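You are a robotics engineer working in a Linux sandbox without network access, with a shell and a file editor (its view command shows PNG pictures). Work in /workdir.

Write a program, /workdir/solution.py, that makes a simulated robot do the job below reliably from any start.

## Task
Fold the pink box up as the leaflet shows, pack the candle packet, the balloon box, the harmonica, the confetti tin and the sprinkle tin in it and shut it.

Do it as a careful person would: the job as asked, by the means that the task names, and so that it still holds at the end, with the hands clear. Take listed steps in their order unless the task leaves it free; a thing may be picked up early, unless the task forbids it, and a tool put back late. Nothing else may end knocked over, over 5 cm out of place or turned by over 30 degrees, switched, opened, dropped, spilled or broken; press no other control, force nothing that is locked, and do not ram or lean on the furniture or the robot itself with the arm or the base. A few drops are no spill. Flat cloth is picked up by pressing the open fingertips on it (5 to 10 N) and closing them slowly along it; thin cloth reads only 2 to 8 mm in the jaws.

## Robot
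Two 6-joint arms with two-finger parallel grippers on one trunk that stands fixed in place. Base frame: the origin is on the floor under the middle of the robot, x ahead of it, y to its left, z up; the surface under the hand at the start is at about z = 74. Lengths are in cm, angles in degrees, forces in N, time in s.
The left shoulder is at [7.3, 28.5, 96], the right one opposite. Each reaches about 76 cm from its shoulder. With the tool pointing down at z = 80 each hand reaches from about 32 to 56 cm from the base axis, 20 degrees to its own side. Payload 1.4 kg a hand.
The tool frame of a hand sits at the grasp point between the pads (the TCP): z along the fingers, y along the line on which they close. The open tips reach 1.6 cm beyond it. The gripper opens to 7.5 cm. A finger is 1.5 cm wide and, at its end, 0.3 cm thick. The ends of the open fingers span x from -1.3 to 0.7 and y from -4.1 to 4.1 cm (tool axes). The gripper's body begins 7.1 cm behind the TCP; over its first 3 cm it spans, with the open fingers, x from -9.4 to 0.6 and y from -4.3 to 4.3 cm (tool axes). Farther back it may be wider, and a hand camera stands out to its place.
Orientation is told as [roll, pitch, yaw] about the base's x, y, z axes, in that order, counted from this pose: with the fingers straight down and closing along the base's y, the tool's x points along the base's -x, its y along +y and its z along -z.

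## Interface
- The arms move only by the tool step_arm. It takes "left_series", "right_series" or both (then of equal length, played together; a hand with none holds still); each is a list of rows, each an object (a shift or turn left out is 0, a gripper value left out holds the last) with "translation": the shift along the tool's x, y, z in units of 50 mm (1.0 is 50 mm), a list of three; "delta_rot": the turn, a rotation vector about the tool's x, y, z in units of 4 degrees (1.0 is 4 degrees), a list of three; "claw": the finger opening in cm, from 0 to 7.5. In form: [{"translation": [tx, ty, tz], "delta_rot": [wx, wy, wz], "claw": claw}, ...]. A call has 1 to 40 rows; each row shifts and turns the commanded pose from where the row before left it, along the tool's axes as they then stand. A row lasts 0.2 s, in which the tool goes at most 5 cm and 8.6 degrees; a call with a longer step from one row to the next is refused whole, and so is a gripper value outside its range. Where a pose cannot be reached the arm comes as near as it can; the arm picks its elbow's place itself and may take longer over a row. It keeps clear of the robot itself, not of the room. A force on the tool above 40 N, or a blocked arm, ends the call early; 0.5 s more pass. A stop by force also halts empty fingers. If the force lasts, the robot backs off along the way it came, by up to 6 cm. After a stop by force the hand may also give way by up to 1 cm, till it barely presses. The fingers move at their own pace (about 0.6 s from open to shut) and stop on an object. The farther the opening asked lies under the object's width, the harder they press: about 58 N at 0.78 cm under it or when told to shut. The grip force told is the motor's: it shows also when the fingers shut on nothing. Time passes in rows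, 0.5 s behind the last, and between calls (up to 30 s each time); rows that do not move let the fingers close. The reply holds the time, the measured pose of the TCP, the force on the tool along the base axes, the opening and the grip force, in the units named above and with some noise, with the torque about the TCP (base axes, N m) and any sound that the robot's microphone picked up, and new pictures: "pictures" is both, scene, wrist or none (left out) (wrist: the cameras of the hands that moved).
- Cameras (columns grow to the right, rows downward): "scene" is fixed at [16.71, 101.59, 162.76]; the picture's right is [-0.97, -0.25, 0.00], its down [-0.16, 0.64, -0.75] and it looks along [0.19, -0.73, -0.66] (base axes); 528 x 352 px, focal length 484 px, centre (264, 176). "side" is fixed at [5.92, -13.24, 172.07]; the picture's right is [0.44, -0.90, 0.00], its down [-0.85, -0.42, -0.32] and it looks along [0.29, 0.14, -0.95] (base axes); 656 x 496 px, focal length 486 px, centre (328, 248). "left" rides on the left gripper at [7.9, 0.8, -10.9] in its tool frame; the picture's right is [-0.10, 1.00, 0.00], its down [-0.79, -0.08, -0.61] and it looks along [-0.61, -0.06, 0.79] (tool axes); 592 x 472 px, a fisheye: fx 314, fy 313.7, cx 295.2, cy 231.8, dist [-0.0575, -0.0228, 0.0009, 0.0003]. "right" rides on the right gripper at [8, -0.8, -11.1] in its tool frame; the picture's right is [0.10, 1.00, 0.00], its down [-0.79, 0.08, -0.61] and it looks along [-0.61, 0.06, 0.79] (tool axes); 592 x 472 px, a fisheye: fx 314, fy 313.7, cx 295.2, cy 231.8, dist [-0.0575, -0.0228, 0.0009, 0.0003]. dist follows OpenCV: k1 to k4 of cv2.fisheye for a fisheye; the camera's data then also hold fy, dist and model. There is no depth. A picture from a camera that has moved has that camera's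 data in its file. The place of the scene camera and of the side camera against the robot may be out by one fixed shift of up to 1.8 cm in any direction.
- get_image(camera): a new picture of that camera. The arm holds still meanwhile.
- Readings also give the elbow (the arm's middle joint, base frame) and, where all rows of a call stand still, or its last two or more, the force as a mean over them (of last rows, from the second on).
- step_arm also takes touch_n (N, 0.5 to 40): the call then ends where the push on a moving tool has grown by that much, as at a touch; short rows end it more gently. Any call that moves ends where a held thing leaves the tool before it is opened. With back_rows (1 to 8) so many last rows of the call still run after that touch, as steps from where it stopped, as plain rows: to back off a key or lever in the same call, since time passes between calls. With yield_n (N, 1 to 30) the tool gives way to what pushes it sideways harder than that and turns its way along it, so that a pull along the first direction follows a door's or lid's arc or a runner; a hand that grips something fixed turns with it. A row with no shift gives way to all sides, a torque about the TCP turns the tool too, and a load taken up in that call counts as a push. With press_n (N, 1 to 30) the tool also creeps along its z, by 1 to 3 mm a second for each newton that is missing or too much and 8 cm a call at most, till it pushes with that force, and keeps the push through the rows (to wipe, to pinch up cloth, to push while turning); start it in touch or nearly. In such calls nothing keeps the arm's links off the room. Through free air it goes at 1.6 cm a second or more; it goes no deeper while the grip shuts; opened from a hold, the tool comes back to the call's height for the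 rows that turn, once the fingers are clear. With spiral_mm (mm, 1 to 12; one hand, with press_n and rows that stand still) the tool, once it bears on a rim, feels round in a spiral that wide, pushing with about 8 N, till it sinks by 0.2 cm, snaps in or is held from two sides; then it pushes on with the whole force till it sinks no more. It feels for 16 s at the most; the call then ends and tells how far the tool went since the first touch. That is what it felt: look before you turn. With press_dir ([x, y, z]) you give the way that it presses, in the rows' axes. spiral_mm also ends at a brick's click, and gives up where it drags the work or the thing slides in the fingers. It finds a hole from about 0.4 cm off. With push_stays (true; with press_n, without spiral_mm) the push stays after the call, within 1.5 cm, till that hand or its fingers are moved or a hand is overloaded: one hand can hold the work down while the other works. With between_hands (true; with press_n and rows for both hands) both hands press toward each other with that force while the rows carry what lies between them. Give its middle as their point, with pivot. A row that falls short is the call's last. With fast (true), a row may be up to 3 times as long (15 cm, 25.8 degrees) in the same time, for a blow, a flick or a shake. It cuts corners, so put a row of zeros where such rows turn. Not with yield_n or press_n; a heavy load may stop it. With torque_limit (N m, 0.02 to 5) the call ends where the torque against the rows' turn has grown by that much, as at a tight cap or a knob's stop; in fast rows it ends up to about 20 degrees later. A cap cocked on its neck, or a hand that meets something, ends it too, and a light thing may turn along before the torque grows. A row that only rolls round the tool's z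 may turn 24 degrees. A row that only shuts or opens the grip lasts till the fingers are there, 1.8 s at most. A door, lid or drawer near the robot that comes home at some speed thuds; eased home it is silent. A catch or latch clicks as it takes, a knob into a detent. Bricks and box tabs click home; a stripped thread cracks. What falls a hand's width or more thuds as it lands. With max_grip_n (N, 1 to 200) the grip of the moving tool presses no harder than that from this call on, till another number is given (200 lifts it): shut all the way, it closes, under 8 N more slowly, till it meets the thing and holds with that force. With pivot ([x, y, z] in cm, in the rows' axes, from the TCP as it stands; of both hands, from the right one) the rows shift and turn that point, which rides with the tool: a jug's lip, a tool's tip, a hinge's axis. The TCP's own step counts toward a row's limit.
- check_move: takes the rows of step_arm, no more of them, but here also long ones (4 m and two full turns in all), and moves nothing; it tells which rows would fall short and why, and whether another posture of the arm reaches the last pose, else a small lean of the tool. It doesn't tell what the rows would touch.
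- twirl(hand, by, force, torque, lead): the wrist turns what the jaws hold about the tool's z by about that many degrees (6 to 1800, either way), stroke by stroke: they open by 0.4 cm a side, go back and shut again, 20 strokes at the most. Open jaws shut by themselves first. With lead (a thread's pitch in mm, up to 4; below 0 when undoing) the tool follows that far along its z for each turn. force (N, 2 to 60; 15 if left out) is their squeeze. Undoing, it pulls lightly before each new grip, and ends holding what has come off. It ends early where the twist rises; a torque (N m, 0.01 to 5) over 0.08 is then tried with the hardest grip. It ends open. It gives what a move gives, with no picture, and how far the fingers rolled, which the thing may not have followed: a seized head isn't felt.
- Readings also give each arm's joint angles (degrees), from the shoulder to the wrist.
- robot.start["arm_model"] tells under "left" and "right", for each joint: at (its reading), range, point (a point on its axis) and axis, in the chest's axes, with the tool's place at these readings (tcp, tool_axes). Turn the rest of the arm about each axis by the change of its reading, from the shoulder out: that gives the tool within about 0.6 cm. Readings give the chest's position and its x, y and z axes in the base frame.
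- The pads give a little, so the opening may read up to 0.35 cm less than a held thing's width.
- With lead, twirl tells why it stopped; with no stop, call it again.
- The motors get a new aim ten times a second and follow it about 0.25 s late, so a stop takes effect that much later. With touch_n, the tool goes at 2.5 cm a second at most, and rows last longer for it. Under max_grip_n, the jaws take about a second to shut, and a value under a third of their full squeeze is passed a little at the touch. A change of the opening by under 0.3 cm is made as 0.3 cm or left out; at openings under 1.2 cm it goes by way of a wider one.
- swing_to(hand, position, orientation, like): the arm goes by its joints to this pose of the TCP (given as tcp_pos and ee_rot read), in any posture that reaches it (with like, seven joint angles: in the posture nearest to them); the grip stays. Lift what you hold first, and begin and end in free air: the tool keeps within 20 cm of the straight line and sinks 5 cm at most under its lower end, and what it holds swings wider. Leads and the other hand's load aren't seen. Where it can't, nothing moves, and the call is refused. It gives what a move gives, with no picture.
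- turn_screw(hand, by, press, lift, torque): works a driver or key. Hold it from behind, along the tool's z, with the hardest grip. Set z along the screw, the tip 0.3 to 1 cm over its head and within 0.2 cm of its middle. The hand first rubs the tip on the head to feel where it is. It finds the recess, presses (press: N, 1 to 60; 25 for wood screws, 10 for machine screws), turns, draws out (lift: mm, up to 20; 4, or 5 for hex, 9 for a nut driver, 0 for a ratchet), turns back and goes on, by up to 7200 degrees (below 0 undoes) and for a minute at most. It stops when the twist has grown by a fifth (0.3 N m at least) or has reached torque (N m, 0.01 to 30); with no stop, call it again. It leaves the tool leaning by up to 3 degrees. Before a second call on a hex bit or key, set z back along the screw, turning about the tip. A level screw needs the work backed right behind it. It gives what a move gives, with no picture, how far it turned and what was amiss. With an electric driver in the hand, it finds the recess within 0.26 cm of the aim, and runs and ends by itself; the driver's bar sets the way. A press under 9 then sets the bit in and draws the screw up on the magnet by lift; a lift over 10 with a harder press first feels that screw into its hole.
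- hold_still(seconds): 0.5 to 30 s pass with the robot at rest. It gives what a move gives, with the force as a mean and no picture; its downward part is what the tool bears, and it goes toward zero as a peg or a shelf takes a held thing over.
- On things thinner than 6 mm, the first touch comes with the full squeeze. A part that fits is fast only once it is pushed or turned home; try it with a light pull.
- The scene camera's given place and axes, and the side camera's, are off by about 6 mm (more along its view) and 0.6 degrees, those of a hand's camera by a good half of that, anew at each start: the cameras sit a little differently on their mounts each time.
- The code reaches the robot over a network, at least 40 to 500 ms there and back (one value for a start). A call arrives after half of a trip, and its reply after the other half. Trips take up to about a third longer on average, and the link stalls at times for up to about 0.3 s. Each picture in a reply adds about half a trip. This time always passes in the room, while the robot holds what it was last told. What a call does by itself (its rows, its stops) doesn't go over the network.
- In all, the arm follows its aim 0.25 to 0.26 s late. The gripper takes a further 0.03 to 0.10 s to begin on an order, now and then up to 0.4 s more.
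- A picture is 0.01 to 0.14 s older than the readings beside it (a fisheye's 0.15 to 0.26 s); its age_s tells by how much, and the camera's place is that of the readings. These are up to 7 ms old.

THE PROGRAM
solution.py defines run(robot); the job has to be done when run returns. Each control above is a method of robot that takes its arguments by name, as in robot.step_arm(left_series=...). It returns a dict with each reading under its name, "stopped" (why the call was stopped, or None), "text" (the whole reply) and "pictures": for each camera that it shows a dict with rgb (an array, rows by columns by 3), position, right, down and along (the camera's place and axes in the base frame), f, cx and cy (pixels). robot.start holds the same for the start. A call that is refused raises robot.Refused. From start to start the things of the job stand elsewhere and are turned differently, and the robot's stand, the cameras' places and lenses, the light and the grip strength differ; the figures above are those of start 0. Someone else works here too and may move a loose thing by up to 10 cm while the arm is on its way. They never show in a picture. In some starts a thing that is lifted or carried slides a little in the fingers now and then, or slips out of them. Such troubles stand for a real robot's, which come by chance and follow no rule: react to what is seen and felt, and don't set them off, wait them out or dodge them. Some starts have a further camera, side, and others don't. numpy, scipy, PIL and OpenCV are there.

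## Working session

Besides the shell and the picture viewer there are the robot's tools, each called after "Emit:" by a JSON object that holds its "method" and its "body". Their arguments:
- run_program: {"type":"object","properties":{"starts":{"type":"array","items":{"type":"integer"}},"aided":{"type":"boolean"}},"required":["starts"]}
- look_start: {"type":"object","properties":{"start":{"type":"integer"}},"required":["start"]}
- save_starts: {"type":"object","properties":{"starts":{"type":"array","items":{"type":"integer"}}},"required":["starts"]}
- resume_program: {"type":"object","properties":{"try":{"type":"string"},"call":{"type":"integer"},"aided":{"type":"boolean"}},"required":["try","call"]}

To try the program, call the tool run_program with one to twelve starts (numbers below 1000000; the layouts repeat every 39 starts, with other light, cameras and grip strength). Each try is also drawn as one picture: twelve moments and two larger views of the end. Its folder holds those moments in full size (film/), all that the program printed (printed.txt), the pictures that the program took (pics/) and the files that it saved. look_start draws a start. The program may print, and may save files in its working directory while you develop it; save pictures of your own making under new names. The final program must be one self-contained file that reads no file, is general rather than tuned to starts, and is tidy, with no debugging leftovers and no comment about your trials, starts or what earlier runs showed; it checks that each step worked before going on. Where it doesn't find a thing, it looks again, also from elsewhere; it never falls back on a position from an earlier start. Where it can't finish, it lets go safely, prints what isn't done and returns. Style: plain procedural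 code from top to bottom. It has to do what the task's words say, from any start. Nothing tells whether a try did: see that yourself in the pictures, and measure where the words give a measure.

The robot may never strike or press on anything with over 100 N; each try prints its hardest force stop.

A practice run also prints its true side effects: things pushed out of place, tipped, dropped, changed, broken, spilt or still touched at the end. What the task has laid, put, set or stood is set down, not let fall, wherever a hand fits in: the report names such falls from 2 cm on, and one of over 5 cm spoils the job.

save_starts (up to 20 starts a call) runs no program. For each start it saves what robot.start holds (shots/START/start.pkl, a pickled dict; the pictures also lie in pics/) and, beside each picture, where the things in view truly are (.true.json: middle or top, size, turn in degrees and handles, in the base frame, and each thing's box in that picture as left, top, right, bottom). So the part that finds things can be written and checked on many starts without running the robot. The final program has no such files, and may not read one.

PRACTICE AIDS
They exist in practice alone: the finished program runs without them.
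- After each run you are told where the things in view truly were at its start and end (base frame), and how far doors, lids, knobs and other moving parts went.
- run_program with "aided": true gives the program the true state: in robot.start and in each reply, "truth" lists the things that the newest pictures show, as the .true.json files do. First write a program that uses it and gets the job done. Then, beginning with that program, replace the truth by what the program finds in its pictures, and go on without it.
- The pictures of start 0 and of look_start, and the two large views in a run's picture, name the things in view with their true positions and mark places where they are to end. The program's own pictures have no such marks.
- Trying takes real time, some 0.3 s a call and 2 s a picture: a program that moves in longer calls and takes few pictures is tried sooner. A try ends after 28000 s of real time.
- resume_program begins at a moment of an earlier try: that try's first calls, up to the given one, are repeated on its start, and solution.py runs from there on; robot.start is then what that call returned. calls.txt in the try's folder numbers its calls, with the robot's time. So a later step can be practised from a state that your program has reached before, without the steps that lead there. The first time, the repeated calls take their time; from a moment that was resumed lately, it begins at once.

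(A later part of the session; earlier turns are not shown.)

```bash
cd /workdir; cat src/2_model.py src/6_main.py src/9_dev.py
```

```text
# ---------------------------------------------------------------- the box

THICK = .26
WALL = 3.92


def mirrored(half):
    return half + [(-x, y) for x, y in half[::-1]]


# Each panel of the flat blank: the panel it hangs on, a point and the direction of its crease, its outline.
PANELS = {
    'base': (None, (0, 0), (1, 0), mirrored([(9.65, -6.65), (9.65, 6.65)])),
    'front': ('base', (0, -6.65), (-1, 0), mirrored([(9.75, -6.65), (9.75, -10.57)])),
    'top': ('front', (0, -10.57), (-1, 0), mirrored([(9.35, -10.57), (9.35, -11.24)])),
    'inner': ('top', (0, -11.24), (-1, 0),
              mirrored([(9.34, -11.24), (9.06, -14.92), (7.05, -14.92), (6.85, -15.23), (3.76, -15.23), (3.56, -14.92)])),
    'back': ('base', (0, 6.65), (1, 0), mirrored([(9.59, 6.65), (9.59, 10.57)])),
    'lid': ('back', (0, 10.57), (1, 0), mirrored([(9.2, 10.57), (9.2, 22.89)])),
    'flap': ('lid', (0, 22.89), (1, 0), mirrored([(8.6, 22.89), (7.46, 25.88)]))}
for sx, end in ((-1, 'L'), (1, 'R')):
    for name, parent, point, axis, outline in (
            ('side', 'base', (sx * 9.65, 0), (0, -sx), [(9.65, -6.33), (13.52, -6.33), (13.52, 6.33), (9.65, 6.33)]),
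            ('front ear', 'side' + end, (sx * 11.6, -6.33), (-1, 0),
             [(9.95, -6.33), (9.95, -11.33), (12.35, -11.33), (13.33, -9.36), (13.33, -6.33)]),
            ('back ear', 'side' + end, (sx * 11.6, 6.33), (1, 0), [(9.92, 6.33), (13.33, 6.33), (13.33, 8.94), (12.33, 10.94), (9.92, 10.94)]),
            ('wing', 'lid', (sx * 9.22, 17.5), (0, -sx), [(9.2, 11.05), (10.3, 11.6), (11.42, 12.94), (12.22, 14.6), (12.22, 21.), (9.2, 22.17)])):
        PANELS[name + end] = (parent, point, axis, [(sx * x, y) for x, y in outline])


LOCKED = {'front': 89, 'top': 90, 'inner': 89, 'sideL': 89, 'sideR': 89, 'front earL': 90, 'front earR': 90}


def angle(name):
    """How far a crease is folded; the hood is the wall top and the inner wall taken as one panel."""
    if name == 'hood':
        _, y, z = polar(.67, angle('top')) + polar(3.71, angle('top') + angle('inner'))
        return atan(z, y)
    return world['angles'].get(name, 0.)


def folded(angles):
    """For each panel the pose that takes it from the flat blank to its place, in the box's frame."""
    poses = {'base': np.eye(4)}
    for name, (parent, point, axis, _) in list(PANELS.items())[1:]:
        pivot = (*point, THICK / 2)
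        poses[name] = poses[parent] @ at(turn(np.array([*axis, 0]) * angles.get(name, 0.)), pivot, pivot)
    return poses


def crease(name, along=0.):
    """Frame of a crease: x along it, y out along the unfolded panel, z toward the inside."""
    parent, point, axis, _ = PANELS['top' if name == 'hood' else name]
    axes = np.c_[[*axis, 0.], [-axis[1], axis[0], 0], [0, 0, 1]]
    return world['box'] @ folded(world['angles'])[parent] @ frame(axes, [*point, THICK / 2]) @ frame(p=[along, 0, 0])


def polar(radius, degrees, off=0.):
    """A point of a crease's cross-section; off is its distance from the outer face of a panel at that angle."""
    return np.array([0, radius * cos(degrees) + off * sin(degrees), radius * sin(degrees) - off * cos(degrees)])


def outline_points(outline, spacing):
    """Points round an outline, anticlockwise, its corners among them."""
    corners = np.array(outline)
    if cv2.contourArea(corners.astype(np.float32), oriented=True) < 0:
        corners = corners[::-1]
    return np.concatenate([np.linspace(a, b, max(1, int(np.linalg.norm(b - a) / spacing)), endpoint=False)
                           for a, b in zip(corners, np.roll(corners, -1, 0))])


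def at_height(points, z):
    return np.c_[points, np.full(len(points), z)]


def panel_at(points):
    """The number of the panel at points of the flat blank, or -1."""
    cells = np.clip(20 * points[:, :2] + 600.5, 0, 1199).astype(int)
    return PLAN[cells[:, 1], cells[:, 0]]


def placed(poses, points, owner):
    """Points of the flat blank, each taken along with its panel."""
    return np.einsum('nij,n...j->n...i', poses[owner, :3], np.insert(points, 3, 1, -1))


def make_strips():
    """The narrow faces all round the panels, and the two slots, cut into short strips: corners, normal and panel of each."""
    strips = []
    for k, (_, _, _, outline) in enumerate(PANELS.values()):
        rim = outline_points(outline, .45)
        for a, b in zip(rim, np.roll(rim, -1, 0)):
            normal = np.array([b[1] - a[1], a[0] - b[0], 0]) / np.linalg.norm(b - a)
            strips.append(([(*a, 0), (*b, 0), (*b, THICK), (*a, THICK)], normal, k))
    for sx in (-1, 1):
        quads = [[(x, -5.75), (x + .365, -5.75), (x + .365, -6.2), (x, -6.2)] for x in np.linspace(3.5, 7.15, 10, endpoint=False)]
        for quad in quads + [np.roll(quads[k], 1, 0) for k in (0, 0, -1, -1)]:
            strips.append((at_height(np.array(quad) * [sx, 1], THICK), (0, 0, 1), 0))
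    return map(np.array, zip(*strips))


PLAN = np.full((1200, 1200), -1, np.int16)
for number, panel in enumerate(PANELS.values()):
    cv2.fillPoly(PLAN, [np.round(20 * np.array(panel[3]) + 600).astype(np.int32)], number)
STRIPS, FACING, OWNER = make_strips()
TUCKED = (FACING[:, 2] > 0) | np.isin(OWNER, [k for k, name in enumerate(PANELS) if name.startswith('front ear')])
CUT = (panel_at(STRIPS.mean(1) + .08 * FACING) < 0) | (FACING[:, 2] > 0)


def card_points(box=None):
    """Points all over the box as it now stands."""
    points = []
    for name, T in folded(world['angles']).items():
        rim = outline_points(PANELS[name][3], 1.2)
        shares = (1, .66, .33) if name == 'lid' else (1,)
        points += [put(T, at_height(rim.mean(0) + s * (rim - rim.mean(0)), THICK)) for s in shares]
    return put(world['box'] if box is None else box, np.concatenate(points))


# ---------------------------------------------------------------- the job

LEFT_SPOT, MIDDLE_SPOT = 27., 14.


def prepare():
    begin()
    find_blank()
    aside('right')
    survey('left')
    survey('right')
    scan_table(THINGS, 5)
    world['room'] = table_room()
    world['near'], world['far'] = table_edges()


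def spot(wish, inward=8., outward=12.):
    """The x nearest to a wish at which the box's middle keeps so far from the table's edge and from the leaflet."""
    return float(max(min(wish, world['far'] - outward), world['near'] + inward))


def raise_sides():
    first = max(('sideL', 'sideR'), key=lambda name: bending_ease(name, best_flip(name)) + 2 * (name == 'sideL'))
    if bending_ease(first, best_flip(first)) < 16:
        bend(first, 110, 29)
        bring(spot(np.clip(world['box'][0, 3], 40, 44), 11, 15), LEFT_SPOT, within=3)
    bend(first, 110, 53)
    if first == 'sideL':
        bend('sideR', 110, 53, (spot(39, 8, 15), LEFT_SPOT))
    else:
        bend('sideL', 110, 53, (spot(42, 11.5), LEFT_SPOT - 3))


def fold_front_ears():
    for end in 'LR':
        bring(spot(40, 10.5), LEFT_SPOT)
        insist('folding a front ear', lambda: angle('front ear' + end) > 55, lambda: sweep_ear(end))


def crease_hood():
    bend('hood', 114, 45, (spot(40), LEFT_SPOT))


def close_front():
    def action():
        if angle('front') > 12:
            review('left', or_else=[SPRUNG, *FALLEN])
        bring(*place)
        lock_front()

    place = spot(40, 6.5), MIDDLE_SPOT
    bring(*place)
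    world['places'].append(world['box'])
    survey('left', VIEWS[1:4])
    survey('right')
    insist('locking the front wall', lambda: world.get('locked'), action)


def crease_lid():
    bend('flap', 104, 53, (spot(40, 7, 13), MIDDLE_SPOT))
    bend('wingR', 160, 87, (spot(39.5, 8, 14), MIDDLE_SPOT))
    bend('wingL', 160, 87, (spot(42, 11.5, 11.5), MIDDLE_SPOT))


def raise_back():
    def ears_in():
        return min(angle('back earL'), angle('back earR')) > 85

    def action():
        if ears_in():
            review('left', 'back')
        bring(spot(40), min(12, 52 - spot(40)), within=1.6)
        aside('left')
        hold_side(-1)
        for end in 'RRRLLL':
            if angle('back ear' + end) <= 85:
                tuck_ear(end)
        if ears_in() and lid_turn() < 25:
            lift_lid()
        if ears_in():
            stand_lid()
        free_side(-1)

    insist('raising the back wall', lambda: angle('back') > 33, action)


def place_box():
    aside('right')
    bring(spot(40), 2.5, 10)
    aside('left')


def pack_all():
    def all_inside():
        note_things(review('right'), 'right')
        return all(on_floor(T[:3, 3]) for T in world['things'].values())

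    def action():
        for name in THINGS:
            pack(name)

    insist('packing the things', all_inside, action)


def shut():
    def action():
        if gap(world['box'], frame(rz(10), [spot(40), 2.5, TABLE]))[0] > 3.5:
            place_box()
        shut_lid()

    insist('shutting the lid', lid_is_shut, action, tries=5)
    for hand in HANDS:
        aside(hand)


STEPS = [prepare, clear_way, raise_sides, fold_front_ears, crease_hood, close_front, crease_lid, raise_back, place_box, pack_all, shut]


def run(the_robot):
    global robot
    robot = the_robot
    try:
        for step in STEPS:
            step()
    except (Trouble, Unfinished) as why:
        recover()
        print(f'Not done: {why}')


# ================================================================ DEV ONLY
import pickle, os, time, traceback
np.set_printoptions(precision=1, suppress=True, linewidth=200, legacy='1.25')
NAME = {'sideL': 'left side', 'sideR': 'right side', 'front earL': 'left front ear', 'front earR': 'right front ear', 'back earL': 'left back ear',
        'back earR': 'right back ear', 'front': 'front wall', 'top': 'wall top', 'inner': 'inner wall', 'back': 'back wall', 'lid': 'lid',
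        'flap': 'lid flap', 'wingL': 'left lid wing', 'wingR': 'right lid wing'}
SHORT = {n: n.replace('front ear', 'fe').replace('back ear', 'be').replace('side', 's').replace('wing', 'w').replace('front', 'fr').replace('inner', 'in') for n in NAME}


class Rec:
    def __init__(s, r):
        s.angles = {}; s.r, s.start, s.Refused, s.n, s.f, s.truth = r, r.start, r.Refused, 0, open('log.pkl', 'wb'), r.start.get('truth')

    def note(s, *what):
        pickle.dump(what, s.f); s.f.flush()

    def __getattr__(s, name):
        def call(**k):
            rep = getattr(s.r, name)(**k); s.n += 1
            s.truth = rep.get('truth') or s.truth
            s.angles.update(true_angles())
            s.note('call', s.n, name, k, {a: b for a, b in rep.items() if a != 'pictures'})
            if rep.get('heard'): log(f"<{rep['heard']}>")
            if rep.get('stopped'): log(f"<STOP {s.n} {rep['stopped'][:70]}>")
            return rep
        return call


def log(*a):
    print(*a, end=' ', file=LOG, flush=True)


def truth():
    return {t['name'].replace('pink box ', ''): t for t in robot.truth or []}


def true_box():
    b = truth().get('pink box')
    return b and frame(rz(b['yaw']), [*b['centre'][:2], TABLE])


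def true_angles():
    t = truth()
    return {n: t[m]['now'] for n, m in NAME.items() if m in t}


def snap(kind, hand, names, picture, **more):
    robot.note(kind, robot.n, hand, names, dict(eye=eye(hand), tool=where(hand), box=world['box'].copy(), angles=dict(world['angles']), claw=opening(hand),
               other=where(other(hand)), other_claw=opening(other(hand)), gauge=world.get('gauge'), truth=robot.truth, lens=arm[hand]['lens'], step=world.get('step'), **more))


def true_look(hand, *names, **k):
    send()
    picture = take(hand); snap('look', hand, names, picture)
    if true_box() is not None:
        world['box'] = world['gauge'] @ true_box()
    world['angles'].update(robot.angles)
    names = [k for m in names for k in (('top',) if m == 'hood' else (m,))]; b = truth().get('pink box')
    log(f"[{robot.n}", *[f"{SHORT[k]}={true_angles()[k]:.0f}" if k in true_angles() else SHORT[k] + '?' for k in names],
        '?' if not b else '@%.0f,%.0f/%.0f' % (*b['centre'][:2], b['yaw']) + (f" tilt{b['tilt']}" if b['tilt'] > 1 else '') + ']')


_look, _take = look, take
def take(hand):
    picture = _take(hand)
    if 'looking' in world: snap('look', hand, world['looking'][0], picture, real=1, or_else=world['looking'][1])
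    return picture


def look(hand, *names, or_else=()):
    world['looking'] = names, or_else; send(); n = robot.n
    try: picture = _look(hand, *names, or_else=or_else)
    except Trouble: log('[LOST', *world['quality'], ']'); raise
    finally: del world['looking']
    world.setdefault('gauge', np.eye(4)); t = true_angles(); B = true_box(); names = [('top' if m == 'hood' else m) for m in names]; o = []
    for k in PANELS:
        off = k in t and abs(t[k] - angle(k)) > (3 if k in names else 9)
        if k in names or off: o.append(f'{SHORT[k]}={angle(k):.0f}' + (f'({t[k]:.0f})' if off else ''))
    e = 0 if B is None else np.linalg.norm((world['gauge'] @ B - world['box'])[:2, 3]); h, m = world['quality']
    place = '@%.0f,%.0f/%.0f' % (*world['box'][:2, 3], yaw_of(world['box']))
    o += [place] * (place != world.get('told')) + ['e%.1f' % e] * int(e > .55) + [f'q{h}/{m}'] * int(h < 2 * m) + ['again'] * (robot.n > n + 1); world['told'] = place
    if o: log(f'[{robot.n}', ' '.join(o) + ']')
    return picture


def true_find_blank():
    world['box'] = true_box(); world['places'] = [world['box']]
    x = world['box'][0, 3]; world['lane'] = float(max(min(x + 3, 40), 37, x - 10.5))


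_calibrate = calibrate
def calibrate():
    _calibrate()
    if true_box() is not None: world['gauge'] = world['box'] @ inv(true_box())
    log('c')


_note_things = note_things
def note_things(picture, hand):
    snap('things', hand, (), picture) if 'box' in world else None
    before = dict(world['things']); r = _note_things(picture, hand); t = truth()
    if world['step'] != 'prepare':
        log('(' + ' '.join(f"{n[:3]}" + ('' if n not in t else '%.1f' % np.linalg.norm(world['things'][n][:2, 3] - put(world.get('gauge', np.eye(4)), t[n]['centre'])[:2])) for n in r) + ')')
    return r


WATCHING = []
def traced(fn):
    def wrap(*a, **k):
        log(fn.__name__ + ('' if not a or not isinstance(a[0], str) else '(' + a[0] + ')'))
        on = fn.__name__ in WATCH
        if not DRY and not any(arm[h]['rows'] for h in HANDS) and fn.__name__ not in ('swing', 'recover'): save(f'{robot.n}_{fn.__name__}')
        if on: WATCHING.append(fn.__name__)
        try: r = fn(*a, **k)
        finally:
            if on: WATCHING.pop()
        if isinstance(r, float): log(f'>{r:.0f}')
        return r
    wrap.__name__ = fn.__name__
    return wrap


_send = send
def send(*a, **k):
    hands = [h for h in HANDS if arm[h]['rows']]
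    if not (WATCHING and hands) or DRY: return _send(*a, **k)
    _send(*a, **k); h = hands[0]; robot.get_image(camera=SPY or h); t = true_angles(); b = truth().get('pink box'); n = world['now']
    B = world['gauge'] @ true_box() if b else world['box']
    log(f"\n  <{robot.n}", *[f"{SHORT[k]}={t[k]:.0f}" for k in SHOW if k in t], '' if not b else '@%.1f,%.1f/%.0f t%d' % (*b['centre'][:2], b['yaw'], b['tilt']),
        h[0], put(inv(B) @ where(h), [0, 0, 1.6]), 'F', -np.round(B[:3, :3].T @ n[h + '_contact_force']), 'w%.1f>' % n[h + '_grip_width'])


for _n in 'shut_lid prise stroke carry sweep_ear anchor crease_front hold_front stand_near_side stand_far_side regrip_front lid_is_shut roll_hood squeeze_front catch_tabs press_home hold_side free_side tuck_ear lift_lid stand_lid push_lid recover swing move_thing scan_table hook_front'.split():
    if _n in globals(): globals()[_n] = traced(globals()[_n])


def save(name):
    pickle.dump((arm, {**world, 'now': {k: v for k, v in world['now'].items() if k != 'pictures'}}, robot.n), open(name + '.ck', 'wb'))


def restore(path):
    a, w, robot.n = pickle.load(open('/workdir/runs/' + path + '.ck', 'rb'))
    arm.update(a); world.update(w)
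    for h in HANDS: arm[h].setdefault('base', np.zeros(3))
    if 'table' in world and 'near' not in world: world['near'], world['far'] = table_edges()
    if 'left_tcp_pos' in robot.start: world['now'] = robot.start


def run(the_robot):
    global robot, LOG
    LOG = open('trace.txt', 'w'); robot = Rec(the_robot); steps = STEPS
    names = [s.__name__ for s in STEPS]
    if RESUME:
        restore(RESUME); tag = RESUME.split('/')[1]
        steps = STEPS[names.index(tag) + 1:] if tag in names else ([first] if 'first' in globals() else []) + STEPS[names.index(world['step']) + ('first' in globals()):]
    try:
        for step in steps:
            world['step'] = step.__name__; log(f'\n{step.__name__.upper()} {robot.n}:'); step(); send(); save(step.__name__)
            if step.__name__ == UNTIL: break
        print('end', robot.n, {SHORT[k]: round(v) for k, v in world['angles'].items()})
    except (Trouble, Unfinished) as why:
        log('\nFAILED', why, [f.name for f in traceback.extract_tb(why.__traceback__)][1:]); print('FAILED in', world['step'], robot.n, str(why)[:100])
        if not DRY: recover()
DRY = False
_print = print
def print(*a, **k):
    (_print if 'file' in k or a[0] == 'end' or a[0] == 'FAILED in' else lambda *a: log('{', str(a[0])[:90], '}'))(*a, **k)
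```

```bash
cd /workdir; sed -n 1,345p src/4_fold.py
```

```text
# ---------------------------------------------------------------- folding with one hand

WIDTH = {'sideL': 3.9, 'sideR': 3.9, 'wingL': 2.88, 'wingR': 2.88, 'flap': 3., 'hood': 4.38}


def tip(flip, y=0.):
    return np.array([-.2, y * flip, 1.6])


def jaws(K, rise, place, flip, y=0., lean=0.):
    """Pose with the jaws across the crease K and a fingertip at a place of its cross-section.

    The hand stands at the angle rise over the unfolded panel and leans along the crease by lean;
    y picks the fingertip: half the opening, negative for the inner one.
    """
    return K @ at(rx(rise - 90) @ ry(lean) @ rz(90 - 90 * flip) @ DOWN, place, tip(flip, y))


def corner(lean):
    """How much deeper than its middle the lower corner of a leaning fingertip lies."""
    return .85 * sin(abs(lean))


def come(hand, pose, claw, *panels, height=6., or_else=()):
    """Hovers over pose(), which follows the box, looks, and comes down to it."""
    for _ in range(3):
        first = pose()
        hover(hand, first, claw, height)
        look(hand, *panels, or_else=or_else)
        if gap(first, pose())[0] < 2:
            break
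    go(hand, shift(pose(), [0, 0, 1]))
    go(hand, pose(), step=.6)


def pin(K, flip, rise, claw, depth, z=.07, force=0., pull=0., step=.9, rows=1, grip=True, **options):
    """Queues a pose of the left hand in which its inner fingertip presses the card at a depth behind the crease."""
    go('left', jaws(K, rise, [0, -depth, z], flip, -claw / 2), push=K[:3, :3] @ [0, -pull, -force], point=tip(flip, -claw / 2),
       claw=claw if grip else None, step=step, rows=rows, **options)


def pin_force(name):
    """How hard to pin the card; near the shoulder the joints' friction adds much to the force that is read."""
    return np.interp(np.linalg.norm((crease(name)[:3, 3] - shoulder('left'))[:2]), (20, 34), (21, 26))


def prise(name, flip, grip, level):
    """Gets a flat panel's edge off the table: the jaws squeeze it toward the crease and roll."""
    K, claw = crease(name), WIDTH[name] + 2.1
    force, pull = (31, 4) if name == 'flap' else (pin_force(name), 2)
    pin(K, flip, level, claw, 1.3, z=1)
    settle('left')
    pin(K, flip, level, claw, 1.3, step=.5)
    pin(K, flip, level, claw, 1.3, force=force, step=.5, rows=6)
    send()
    pin(K, flip, level, claw - .9, 1., force=force, pull=pull, step=2, grip=False)
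    go('left', push=None, claw=0)
    send(rest=4, max_grip_n=grip)
    rise = 122 if name == 'hood' else 114
    while rise > 100 and ease('left', jaws(K, rise, [0, -1, 0], flip, -claw / 2)) < 0:
        rise -= 2
    pin(K, flip, rise, opening('left'), 1., force=force, pull=pull, step=.4, rows=8, grip=False)
    arm['left']['claw'] = opening('left')
    pin(K, flip, rise, claw, 1., z=1.5, step=1)
    pin(K, flip, 90, 7.5, 2.4, z=2.5, step=2)
    send()
    go('left', rows=1)
    send(max_grip_n=200, rest=0)


def stroke(name, flip, peak):
    """Bends a raised panel further: the inner fingertip pins the card while the outer pad carries the edge round.

    The pad keeps the same spot on the edge all the way, since it would jam in sliding. Returns the angle aimed at.
    """
    K, width, start = crease(name), WIDTH[name], angle(name)
    steep = start > 55 and peak > 115
    over = .9 if steep else width * sin(start)
    lead = .25 if 18 < start and not steep else 0
    depth = 5.2 if steep else min(6.8 - width * cos(start), 3.5 if width < 3.5 else 3.)
    force = pin_force(name)

    def touch(a):
        c = over - lead * min(1, (a - start) / 50)
        _, y, z = polar(width, a) + [0, depth - .3, -.27]
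        rise = 90 + atan(z, y) - np.degrees(np.arcsin(min(c / np.hypot(y, z), 1)))
        if a < rise:
            return rise, np.sqrt(max(y * y + z * z - c * c, 0)) - .15
        _, y, z = polar(width - c, a) + [0, depth - .3, 0]
        return 90 + atan(z, y), np.hypot(y, z) - .15

    top = start
    while top < (peak if start > 18 or name == 'hood' else start + min(42, 28 + start)):
        rise, claw = touch(top + 1)
        if rise > 125 or ease('left', jaws(K, rise, [0, -depth, 0], flip, -claw / 2)) < 0:
            break
        top += 1
    wide = min(7.5, width * cos(start) + depth + .7 + steep)
    pin(K, flip, 88, wide, depth, z=1.5, step=2)
    pin(K, flip, 88, wide, depth, step=.5)
    pin(K, flip, 88, wide, depth, force=force, step=.5, rows=6)
    send()
    if steep:
        pin(K, flip, touch(start)[0], wide, depth, force=force)
    else:
        pin(K, flip, 88, depth - .45 + width * cos(start), depth, force=force, pull=3, step=.5, rows=2)
    for a in np.linspace(start, top, max(3, int((top - start) / 15)) + 1)[1:]:
        load = np.interp(a, (90, 135), (force, 17)) if peak > 115 else force
        pin(K, flip, *touch(a), depth, force=load, pull=np.interp(a, (100, 160), (5 if 'wing' in name else 4, 0)),
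            most_sag=15.5 if 'wing' in name else 12.5)
    if top > 150:
        claw = touch(180)[1]
        for rise, z in ((90, .2), (87, .1), (86.5, .05)):
            go('left', jaws(K, rise, [0, -depth, z], flip, -claw / 2), push=[0, 0, -20], point=tip(flip), claw=claw, step=.9, rows=2)
    for a in np.arange(top, 95, -22)[1:]:
        pin(K, flip, *touch(a), depth, force=load)
    pin(K, flip, touch(min(top, 110))[0], 7.5, depth, force=load, rows=4)
    pin(K, flip, 90, 7.5, depth, z=1.5, step=1)
    pin(K, flip, 90, 7.5, depth, z=2.5, step=2)
    send()
    return top


def bending_ease(name, flip):
    upright, *tilted = (ease('left', jaws(crease(name), rise, [0, y, z], flip)) for rise, y, z in ((88, 1.4, 2.5), (106, -1, 0), (120, -1, 0)))
    return min(upright, tilted[0]) + max(tilted[1], 0) / 5


def best_flip(name):
    return max((1, -1), key=lambda flip: bending_ease(name, flip))


def bend(name, peak, goal, place=None):
    """Bends a panel of the flat blank up, stroke by stroke, till it rests at the angle goal; the box is kept near place."""
    if place:
        bring(*place)
    flip, grips = best_flip(name), cycle({'flap': (24, 28, 20), 'hood': (19, 23, 16)}.get(name, (17, 21, 14)))
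    levels = cycle((86.5, 86.5, 83, 89.5))
    peaks = cycle(peak + np.array([2, 5, 8, 11]) if name == 'flap' else [peak])

    def ready():
        return jaws(crease(name), 90, [0, -2.4, 2.5], flip, -3.75)

    def done():
        if gap(arm['left']['aim'], ready())[0] > 3.5:
            come('left', ready, 7.5, height=4)
            send()
        look('left', name)
        return angle(name) >= goal

    def action():
        if place and np.linalg.norm(world['box'][:2, 3] - place) > 3:
            bring(*place)
        elif angle(name) < 4:
            prise(name, flip, next(grips), next(levels))
        else:
            stroke(name, flip, next(peaks) if angle(name) > 33 else min(peak, 114))

    insist(f'folding the {name}', done, action, tries=24)
    lift_off('left', 5)


def carry(name, box):
    """Slides the box to another place, holding it by a raised side."""
    rise = min(90, angle(name) + 33)
    claw = min(5.6, 3.9 * sin(max(rise - angle(name), 0)) + 2.6)
    deep = .7 + claw * cos(rise) / sin(rise) / 1.5

    def grip(flip, off=0., out=deep, K=None):
        return jaws(crease(name) if K is None else K, rise, polar(out, rise, off), flip)

    there = box @ inv(world['box']) @ crease(name)
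    flip, _ = choose('left', lambda flip, _: [grip(flip), grip(flip, K=there)], (0,))
    come('left', lambda: grip(flip, claw / 2 - .9, 4.5), claw, height=3)
    go('left', grip(flip, claw / 2 - .9), step=1.2)
    go('left', grip(flip, .3), claw=1.6, step=.4)
    go('left', grip(flip), claw=0)
    wait('left', 2)
    send()
    if not .03 < opening('left') < 1:
        raise Trouble('the side is not between the fingers')
    world['box'] = box
    go('left', grip(flip), push=[0, 0, -1], step=2, rows=3)
    wait('left', 2)
    go('left', grip(flip, claw / 2 - .9, deep + .2), claw=claw, step=1, rows=3)
    go('left', above('left', grip(flip, claw / 2 - .9, 5), 2.5))
    send()
    look('left', name)


def bring(x, y, yaw=0, within=2.):
    """Puts the box at a place unless it is there already; taking hold of a low side shoves it, which is allowed for."""
    box, name = frame(rz(yaw), [x, y, TABLE]), 'sideL' if angle('sideL') > 25 else 'sideR'
    miss = -crease(name)[:3, 1] * np.interp(angle(name), (30, 55), (2.3, 0))

    def action():
        aim = shift(box, -miss)
        carry(name, aim)
        miss[:] = np.clip(world['box'] - aim, -2.5, 2.5)[:3, 3]

    insist('moving the box', lambda: gap(box, world['box'])[0] < within and gap(box, world['box'])[1] < 3 * within, action)


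def sweep_ear(end):
    """Swings a front ear in: one fingertip pins the floor near its corner and the other goes round it."""
    sx, name = (-1 if end == 'L' else 1), 'front ear' + end

    def pose(heading, claw, flip, z=0.):
        out = np.array([sx * cos(heading), -sin(heading), 0])
        K = world['box'] @ frame(np.c_[np.cross(out, [0, 0, 1]), out, [0, 0, 1]], [sx * 7.45, -4.33, .2 + z])
        return jaws(K, 94, [0, 0, 0], flip, -claw / 2)

    flip, _ = choose('left', lambda flip, _: [pose(heading, 4, flip) for heading in (38, 100)], (0,))
    come('left', lambda: pose(38, 7.5, flip), 7.5)
    go('left', push=[0, 0, -25], point=tip(flip, -3.75), step=.5, rows=3)
    send()
    for heading, claw in ((48, 6.), (65, 5.), (85, 3.5), (100, 2.), (100, .8)):
        go('left', pose(heading, claw, flip), push=[0, 0, -25], point=tip(flip, -claw / 2), claw=claw, step=.5)
    send()
    go('left', pose(100, 6, flip), push=[0, 0, -25], point=tip(flip, -3), claw=6, step=.9, rows=3)
    go('left', pose(100, 6, flip, 1), step=1)
    go('left', pose(100, 6, flip, 7))
    send()
    look('left', name)


# ---------------------------------------------------------------- the front wall, with both hands

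FALLEN = [{'front': front, 'top': 50, 'inner': inner, 'sideL': 55, 'sideR': 55, 'front earL': 61, 'front earR': 61}
          for front, inner in ((30, 0), (48, 0), (48, 20))]
SPRUNG = {'front': 51, 'top': 42, 'inner': 52, 'sideL': 65, 'sideR': 65, 'front earL': 75, 'front earR': 75}
FRONT_FLIP, FRONT_LEAN = -1, 30


def swing(hand, K, pose, point, goal, force, skew, stride=18):
    """Pushes a panel round its crease; pose(a) puts the finger on it at angle a, and the push grows while the panel lags."""
    def spoke(T):
        return put(inv(K) @ T, point)[1:]

    grid = np.arange(goal - 160, goal + 40, 5.)
    table = np.degrees(np.unwrap([np.arctan2(*spoke(pose(a))[::-1]) for a in grid]))

    def reached():
        return float(np.interp((atan(*spoke(where(hand))[::-1]) - table[20] + 180) % 360 - 180 + table[20], table, grid))

    now, push = reached(), force / 2
    for k in range(18):
        aim = min(goal, now + (stride if k else stride / 2))
        direction = polar(-push * np.tan(np.radians(skew(now))), np.interp((now + aim) / 2, grid, table), -push)
        go(hand, pose(aim), push=K[:3, :3] @ direction, point=point, step=.6, rows=4)
        send(may_stall=True)
        now = reached()
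        if now > goal - 4:
            break
        lag = 1.5 * np.radians(aim - now) * np.hypot(*spoke(where(hand)))
        push = float(np.clip(push + (0 if k else force / 2) + np.clip(lag, -.7, 1.3), 0, 14))
    return now


def anchor():
    """The left hand pins the back of the floor, leaning away from the right one."""
    def pose():
        return jaws(world['box'] @ frame(rz(180), [1, 3.5, THICK]), 128, [0, 0, .15], -1, 0, 5)

    come('left', pose, 0)
    go('left', push=[0, 0, -22], step=.5, rows=3)
    send()


def front_jaws(rise, y, z, claw, side=1):
    """Pose of the right hand with its outer (side 1) or inner fingertip at a place before the front crease."""
    return jaws(crease('front'), rise, np.r_[0, y, z] + polar(corner(FRONT_LEAN), rise), FRONT_FLIP, side * claw / 2, FRONT_LEAN)


def front_step(rise, y, z, pull=0., lift=0., claw=7.5, side=1, **options):
    go('right', front_jaws(rise, y, z, claw, side), push=crease('front')[:3, :3] @ [0, -pull, lift],
       point=tip(FRONT_FLIP, side * claw / 2), claw=claw, step=.6, **options)


def crease_front():
    """The right hand takes the hood and pulls the front wall up by it, so that a finger finds room under the wall."""
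    def pose(a, out=0.):
        rise = a + np.interp(a, (0, 75), (52, 22))
        return jaws(crease('front'), rise, polar(WALL, a) + polar(1.1 + corner(FRONT_LEAN) + out, rise), FRONT_FLIP, 0, FRONT_LEAN)

    come('right', lambda: pose(angle('front'), 3.8), 4.5, height=2)
    go('right', pose(angle('front')), claw=2.6, step=.9)
    settle('right')
    go('right', claw=0)
    wait('right', 3)
    send()
    if not .03 < opening('right') < 1:
        raise Trouble('the hood is not between the fingers')
    peak = swing('right', crease('front'), pose, (0, 0, 1.6), 75, 4, lambda a: 0)
    for a in (55, 35):
        go('right', pose(a), step=.6)
    go('right', claw=5, step=1, rows=3)
    go('right', pose(35, 4.5), claw=7.5)
    world['angles'].update(front=.5 * (peak - 15), top=45)
    if peak < 60:
        raise Trouble('the front wall has not come up')


def hold_front():
    """The right hand's outer finger holds the front wall upright while the inner one pins the floor."""
    come('right', lambda: front_jaws(66, 5, 1.5, 7.5), 7.5, height=5)
    extra = np.zeros(6)
    for rise, y, z, pull, lift, claw in ((66, 4.2, .7, 0, 0, 7.5), (70, 2.3, .7, 0, 0, 7.5), (82, 1.9, 1.1, 3, 1.5, 7.5),
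                                         (90, 1., 1.3, 5, 1, 6.4), (91, .05, 1., 6, 0, 5.4), (91, .05, .3, 6, 0, 5.4)):
        front_step(rise, y, z, pull, lift, claw, more=extra)
        send()
        extra = extra + .6 * lack('right')
    front_step(91, -5.35, .13, 6, -17, 5.4, -1, more=extra, rows=4)
    front_step(91, -5.35, .13, 0, -17, 5.4, -1, rows=2)
    send()
    world['angles'].update({'front': 87, 'top': 49, 'sideL': 53, 'sideR': 54, 'front earL': 105, 'front earR': 105})


def stand_near_side():
    """Stands the near side upright, so that its ear snaps under the wall top."""
    def pose(y, z=2.):
        return jaws(crease('sideL', 3.5), 90, [0, y, z], 1, 0, 45)

    come('left', lambda: pose(1.8), 4.6, or_else=FALLEN)
    if angle('front') < 70:
        raise Trouble('the front wall has slipped off the finger')
    settle('left')
    go('left', pose(-1.9), claw=3.6, step=.4, push=crease('sideL')[:3, :3] @ [0, -2, 0])
    wait('left', 2)
    go('left', pose(.6, 2.5), claw=4, step=.6)
    go('left', pose(1., 7))
    send()
    world['angles'].update({'sideL': 77, 'front earL': 94})


def stand_far_side():
    """Stands the far side upright likewise, with one fingertip on the floor."""
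    def pose(claw, z=.13):
        return jaws(crease('sideR', -2.5), 92, [0, -4.2, z + corner(30)], -1, -claw / 2, -30)

    def press(claw, pull=0., **options):
        go('left', pose(claw), push=crease('sideR')[:3, :3] @ [0, -pull, -22], point=tip(-1, -claw / 2), claw=claw, **options)
```

```bash
cd /workdir; sed -n 346,680p src/4_fold.py
```

```text
    come('left', lambda: pose(7.5, 1), 7.5, 'sideL')
    settle('left')
    go('left', pose(7.5), step=.5)
    press(7.5, step=.5, rows=4)
    press(4.3, 3, step=.4)
    send()
    press(7.5, 3, step=.8, rows=3)
    lift_off('left')
    world['angles'].update({'sideR': 79, 'front earR': 93})
    look('left', 'sideR')


def roll_hood():
    """The left fingertip rolls the inner wall over the ears, till the right hand's inner finger can take it."""
    K = crease('front') @ frame(p=[-5.8, -.15, 4.1])

    def pose(a, rise=None, by=(0, 0, 0)):
        place = polar(np.interp(a, (130, 170), (3.3, 2.9)), a) + by
        return jaws(K, rise or np.interp(a, (130, 180, 265), (152, 148, 144)), place, -1, 0, -3) @ frame(rz(12))

    go('left', pose(110, 152, [0, -5, 4]), claw=0, joint=True)
    go('left', pose(118, 152, [0, 0, 1.3]), step=1.5)
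    settle('left')
    go('left', pose(125, 152), step=.5)
    send()
    return swing('left', K, pose, tip(-1), 222, 5, lambda a: max(10, 165 - a), stride=16)


def squeeze_front():
    """The right hand takes the inner wall over from the left one and closes it on the front wall."""
    go('left', push=None, more=-.45 * arm['left']['sag'], rows=3)
    send()
    for claw in (5.4, 3.2):
        front_step(90, .1, .7, claw=claw, rows=4)
        send()
    go('left', step=1, rows=2)
    go('left', shift(arm['left']['aim'], [0, 0, 4]))
    send()
    pinch_front()


def pinch_front():
    for claw in (2.4, 1.7, 1.2, .9):
        front_step(90, .1, .7, claw=claw, rows=2)
    send()
    go('right', claw=0)
    wait('right', 3)
    send(max_grip_n=45)
    world['angles'].update({**LOCKED, 'top': 72, 'inner': 106})


def regrip_front():
    """Takes hold of a front wall that stands doubled, with its tabs beside their slots."""
    aside('left')
    come('right', lambda: front_jaws(90, 1., .9, 3.6), 3.6)
    front_step(90, .1, .7, claw=3.2, rows=3)
    pinch_front()
    hover('left', ridge_finger(1.5), 0, height=4)


def ridge_finger(z):
    return jaws(crease('front', -6), 150, [0, -.35, WALL + .55 + z], -1, 0, -3)


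def catch_tabs():
    """The left fingertip bears on the wall top while the right hand eases its grip, so that the tabs drop into their slots."""
    go('left', ridge_finger(1.5))
    look('left')
    go('left', ridge_finger(1))
    settle('left')
    go('left', ridge_finger(0), step=.3)
    go('left', push=[0, 0, -13], rows=6)
    send(may_stall=True)
    go('right', push=[0, 0, -20], rows=5)
    for grip in (45, 24, 14, 9, 6):
        go('right', push=None, claw=0, rows=2)
        send(max_grip_n=grip)
    go('right', rows=3)
    go('right', claw=1.7, step=1, rows=3)
    go('right', claw=7.5, step=1, rows=5)
    wait('right', 2)
    send(max_grip_n=200)
    lift_off('right', 5.2)
    go('right', shift(arm['right']['aim'], world['box'][:3, :3] @ [0, -9, .5]))
    send()
    lift_off('left', 4)
    send()
    aside('right')


def press_home():
    """Presses the top of the front wall till the tabs click into their slots."""
    def pose(flip, z=0.):
        return jaws(crease('front') @ frame(rz(90), [0, -.45, WALL + .1]), 90, [0, 0, z], flip)

    flip, _ = choose('left', lambda flip, _: [pose(flip)], (0,))
    come('left', lambda: pose(flip, 1.4), 0, or_else=[SPRUNG])
    if angle('inner') < 80:
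        raise Trouble('the tabs have not caught')
    settle('left')
    go('left', pose(flip), step=.3)
    for force in (10, 20, 30):
        go('left', push=[0, 0, -force], rows=4)
    send()
    lift_off('left')
    if 'click' in world['heard']:
        world['angles'].update(LOCKED)
    look('left', or_else=[SPRUNG])
    world['locked'] = 'click' in world['heard'] and angle('inner') > 80


def lock_front():
    """Rolls the front wall over the ears and locks it, going on from wherever an earlier attempt has left it."""
    if angle('inner') < 80:
        world['heard'] = ''
        anchor()
        if angle('front') < 25:
            crease_front()
        hold_front()
        go('left', step=1, rows=2)
        go('left', shift(arm['left']['aim'], world['box'][:3, :3] @ [0, 5, 7]))
        stand_near_side()
        stand_far_side()
        roll_hood()
        squeeze_front()
        catch_tabs()
    elif 'click' not in world['heard']:
        regrip_front()
        catch_tabs()
    press_home()


# ---------------------------------------------------------------- the back wall and the lid

def side_grip(flip, out=0.):
    return jaws(crease('sideR', 1.7 + out), 90, [0, 0, 3.1 + out], flip, 0, 45 if flip < 0 else 37)


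def hold_side(flip):
    """The right hand takes the far side near the front and holds the box down; with flip 1 it is clear of the lid's way."""
    come('right', lambda: side_grip(flip, 1.5), 3., height=4)
    settle('right')
    go('right', side_grip(flip), step=.6)
    go('right', claw=0)
    wait('right', 3)
    send()
    if not .03 < opening('right') < 1:
        raise Trouble('the side is not between the fingers')
    go('right', push=[0, 0, -10], rows=3)
    send()


def free_side(flip):
    go('right', rows=3)
    go('right', claw=2.5)
    wait('right', 2)
    go('right', side_grip(flip, 1.8), step=1)
    go('right', shift(side_grip(flip, 3), -5 * world['box'][:3, 1]))
    send()


def tuck_ear(end):
    """Folds a back ear flat against its side, so that it springs back no further than square."""
    sx, name = (-1 if end == 'L' else 1), 'back ear' + end
    start = angle(name) - 38

    def pose(a, flip, lean, z=2.3):
        return jaws(world['box'] @ frame(rz(90), [sx * (9.65 - 2.9 * sin(a)), 6.33 + 2.9 * cos(a), z]), 90, [0, 0, 0], flip, 0, lean)

    way = choose('left', lambda *way: [pose(start, *way, 9), pose(start, *way), pose(90, *way), pose(155, *way)], (0, 15, -15) if end == 'L' else (0, 15, 25, 35))
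    come('left', lambda: pose(start, *way), 0)
    settle('left')
    axes = world['box'][:3, :3]
    for a in np.linspace(start, 150, 9)[1:]:
        go('left', pose(a, *way), step=1., push=axes @ [-sx * cos(a), -sin(a), 0])
    go('left', pose(157, *way), push=axes @ [sx * 2.5, 0, 0], rows=2)
    send()
    go('left', pose(140, *way), rows=2)
    go('left', pose(140, *way, 9))
    go('left', claw=7.5, rows=3)
    wait('left', 2)
    world['angles'][name] = 90
    look('left', name)


def lid_pose(total):
    """The lid's pose when it has turned by so much in all: the back wall stands up first."""
    back = min(total, 88)
    return world['box'] @ folded({'back': back, 'lid': total - back})['lid']


def lid_turn():
    return angle('back') + angle('lid')


def lift_lid():
    """Raises back wall and lid by a wing, far enough for a finger to get under them."""
    def pose(total, flip, z=1.1):
        return jaws(lid_pose(total) @ frame(rz(90), [-9.22, 17.5, 0]), 90, [0, 0, z], flip, 0, 35)

    flip, _ = choose('left', lambda flip, _: [pose(total, flip) for total in (0, 30, 56)], (0,))
    come('left', lambda: pose(lid_turn(), flip), 3)
    settle('left')
    go('left', claw=0)
    wait('left', 4)
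    send(max_grip_n=20)
    for total in np.linspace(lid_turn(), 56, 11)[1:]:
        go('left', pose(total, flip), step=1.5, push=lid_pose(total)[:3, 2] * 1.5)
    for total in (49, 42, 35):
        go('left', pose(total, flip), step=1.5)
    go('left', claw=3)
    wait('left', 2)
    go('left', pose(35, flip, 7))
    send(max_grip_n=200)
    world['angles'].update(back=12)
    look('left', 'back')


def lid_finger(total, flip, lean, off=0.):
    """Pose of the left hand with its fingertips on the outside of the lid, near the flap."""
    rise, inward = np.interp(total, (30, 170), (55, 63)), np.interp(total, (100, 140), (2.3, 3))
    place = put(inv(world['box']) @ lid_pose(total), [0, 23, 0]) - polar(inward, max(total, rise + 23), -.3 - off)
    return jaws(world['box'], rise, place, flip, 0, lean)


def push_lid(goal, last):
    """Puts a finger behind the lid and pushes it round to goal. Returns the flip and lean, which serve up to last."""
    way = choose('left', lambda *way: [lid_finger(total, *way) for total in (lid_turn(), goal, last)], (0, 15, -15, 30, -30))
    come('left', lambda: lid_finger(lid_turn(), *way, 2.5), 0)
    go('left', lid_finger(lid_turn(), *way, 1), step=1.5)
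    for total in np.linspace(lid_turn(), goal, int((goal - lid_turn()) / 10) + 2)[1:]:
        go('left', lid_finger(total, *way), push=lid_pose(total)[:3, 2] * 2, step=1.2)
    send()
    return way


def stand_lid():
    """Creases the back wall and the lid, and lets them spring back to where they rest."""
    way = push_lid(115, 115)
    for total in (110, 90, 70, 55):
        go('left', lid_finger(total, *way), step=1.5)
    go('left', lid_finger(55, *way, 3))
    lift_off('left')
    go('left', claw=7.5, rows=3)
    world['angles'].update(back=42, lid=7)
    look('left', 'back')


def horn(rise, flip, depth=.8, by=(0, 0, 0)):
    """Pose and opening of the right hand with its inner finger hooked over the front wall like a shoehorn."""
    claw = (.8 * cos(rise) + .93) / sin(rise) + .2
    return jaws(world['box'] @ frame(rz(180), [0, -5.85, 4.18]), rise, polar(-depth, rise) + by, flip, -claw / 2), claw


def hook_front():
    flip, _ = choose('right', lambda flip, _: [horn(38, flip)[0], horn(68, flip)[0]], (0,))
    come('right', lambda: horn(38, flip, by=(0, 3, 1.5))[0], horn(38, flip)[1], height=3)
    go('right', horn(38, flip, by=(0, .7, .4))[0], step=1)
    settle('right')
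    go('right', horn(38, flip, by=(0, -.3, .3))[0], step=.4)
    send()
    world['box'] = shift(world['box'], .15 * world['box'][:3, 1])
    go('right', horn(38, flip)[0], rows=3)
    send()
    return flip


def shut_lid():
    """The left hand lowers the lid while the right one guides the flap in behind the front wall."""
    def lower(total, down, back=.3, rows=3):
        go('left', shift(lid_finger(total, *way), back * world['box'][:3, 1]), push=[0, 0, -down], step=.8, rows=rows)
        send()

    def guide(rise):
        pose, claw = horn(rise, flip)
        go('right', pose, push=2 * world['box'][:3, 1], point=(0, 0, -2), claw=claw, step=.5, rows=3)
        send()

    def stuck():
        return (where('left') - arm['left']['aim'])[2, 3]

    def reached():
        return 170 + (lid_finger(170, *way) - where('left'))[2, 3] / .163

    hold_side(1)
    way = push_lid(142, 175)
    free_side(1)
    lower(150, 1, 0)
    world['angles'].update(back=86, lid=64)
    flip = hook_front()
    lower(156, 1, 0)
    for rise in (48, 58, 68):
        guide(rise)
    for total in (158, 163, 168, 172, 174, 176, 178, 180):
        lower(total, 2.5)
        if stuck() > (.7 if total < 165 else 2):
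            guide(77)
            lower(total + 2, 2.5)
        elif total == 168:
            guide(68)
        if reached() > 170.5 or stuck() > 2.6:
            break
    last = 180 if reached() > 168 else int(reached()) + 6
    lower(max(last - 6, reached() + 1), 2)
    go('right', horn(60, flip, depth=-.7)[0], claw=2.2, step=.5, rows=4)
    go('right', horn(60, flip, depth=-4)[0])
    send()
    if last == 180:
        lower(180, 3)
        lower(180, 7)
    for total in (180, 177, 172, 165, 155, 135, 115, 95):
        if total <= last:
            lower(total, 0, rows=2)
    go('left', lid_finger(95, *way, 3))
    lift_off('left')
    go('right', claw=7.5)
    lift_off('right', 5)
    world['angles'].update(back=50, lid=45)
    aside('left')


def lid_is_shut():
    """Whether the box has the outline of a shut one, and none of the coloured things shows."""
    states = [{'back': back, 'lid': lid, 'flap': flap} for back, lid, flap in ((87, 95, 84), (85, 78, 60), (83, 55, 55), (60, 50, 55), (45, 25, 55))]
    showing = set(find_things(review('right', or_else=states), eye('right'))) - {'harmonica'}
    if lid_turn() < 173 or showing:
        world['angles']['lid'] = min(angle('lid'), 80)
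        look('right', 'back', 'lid')
        return False
    return True
```

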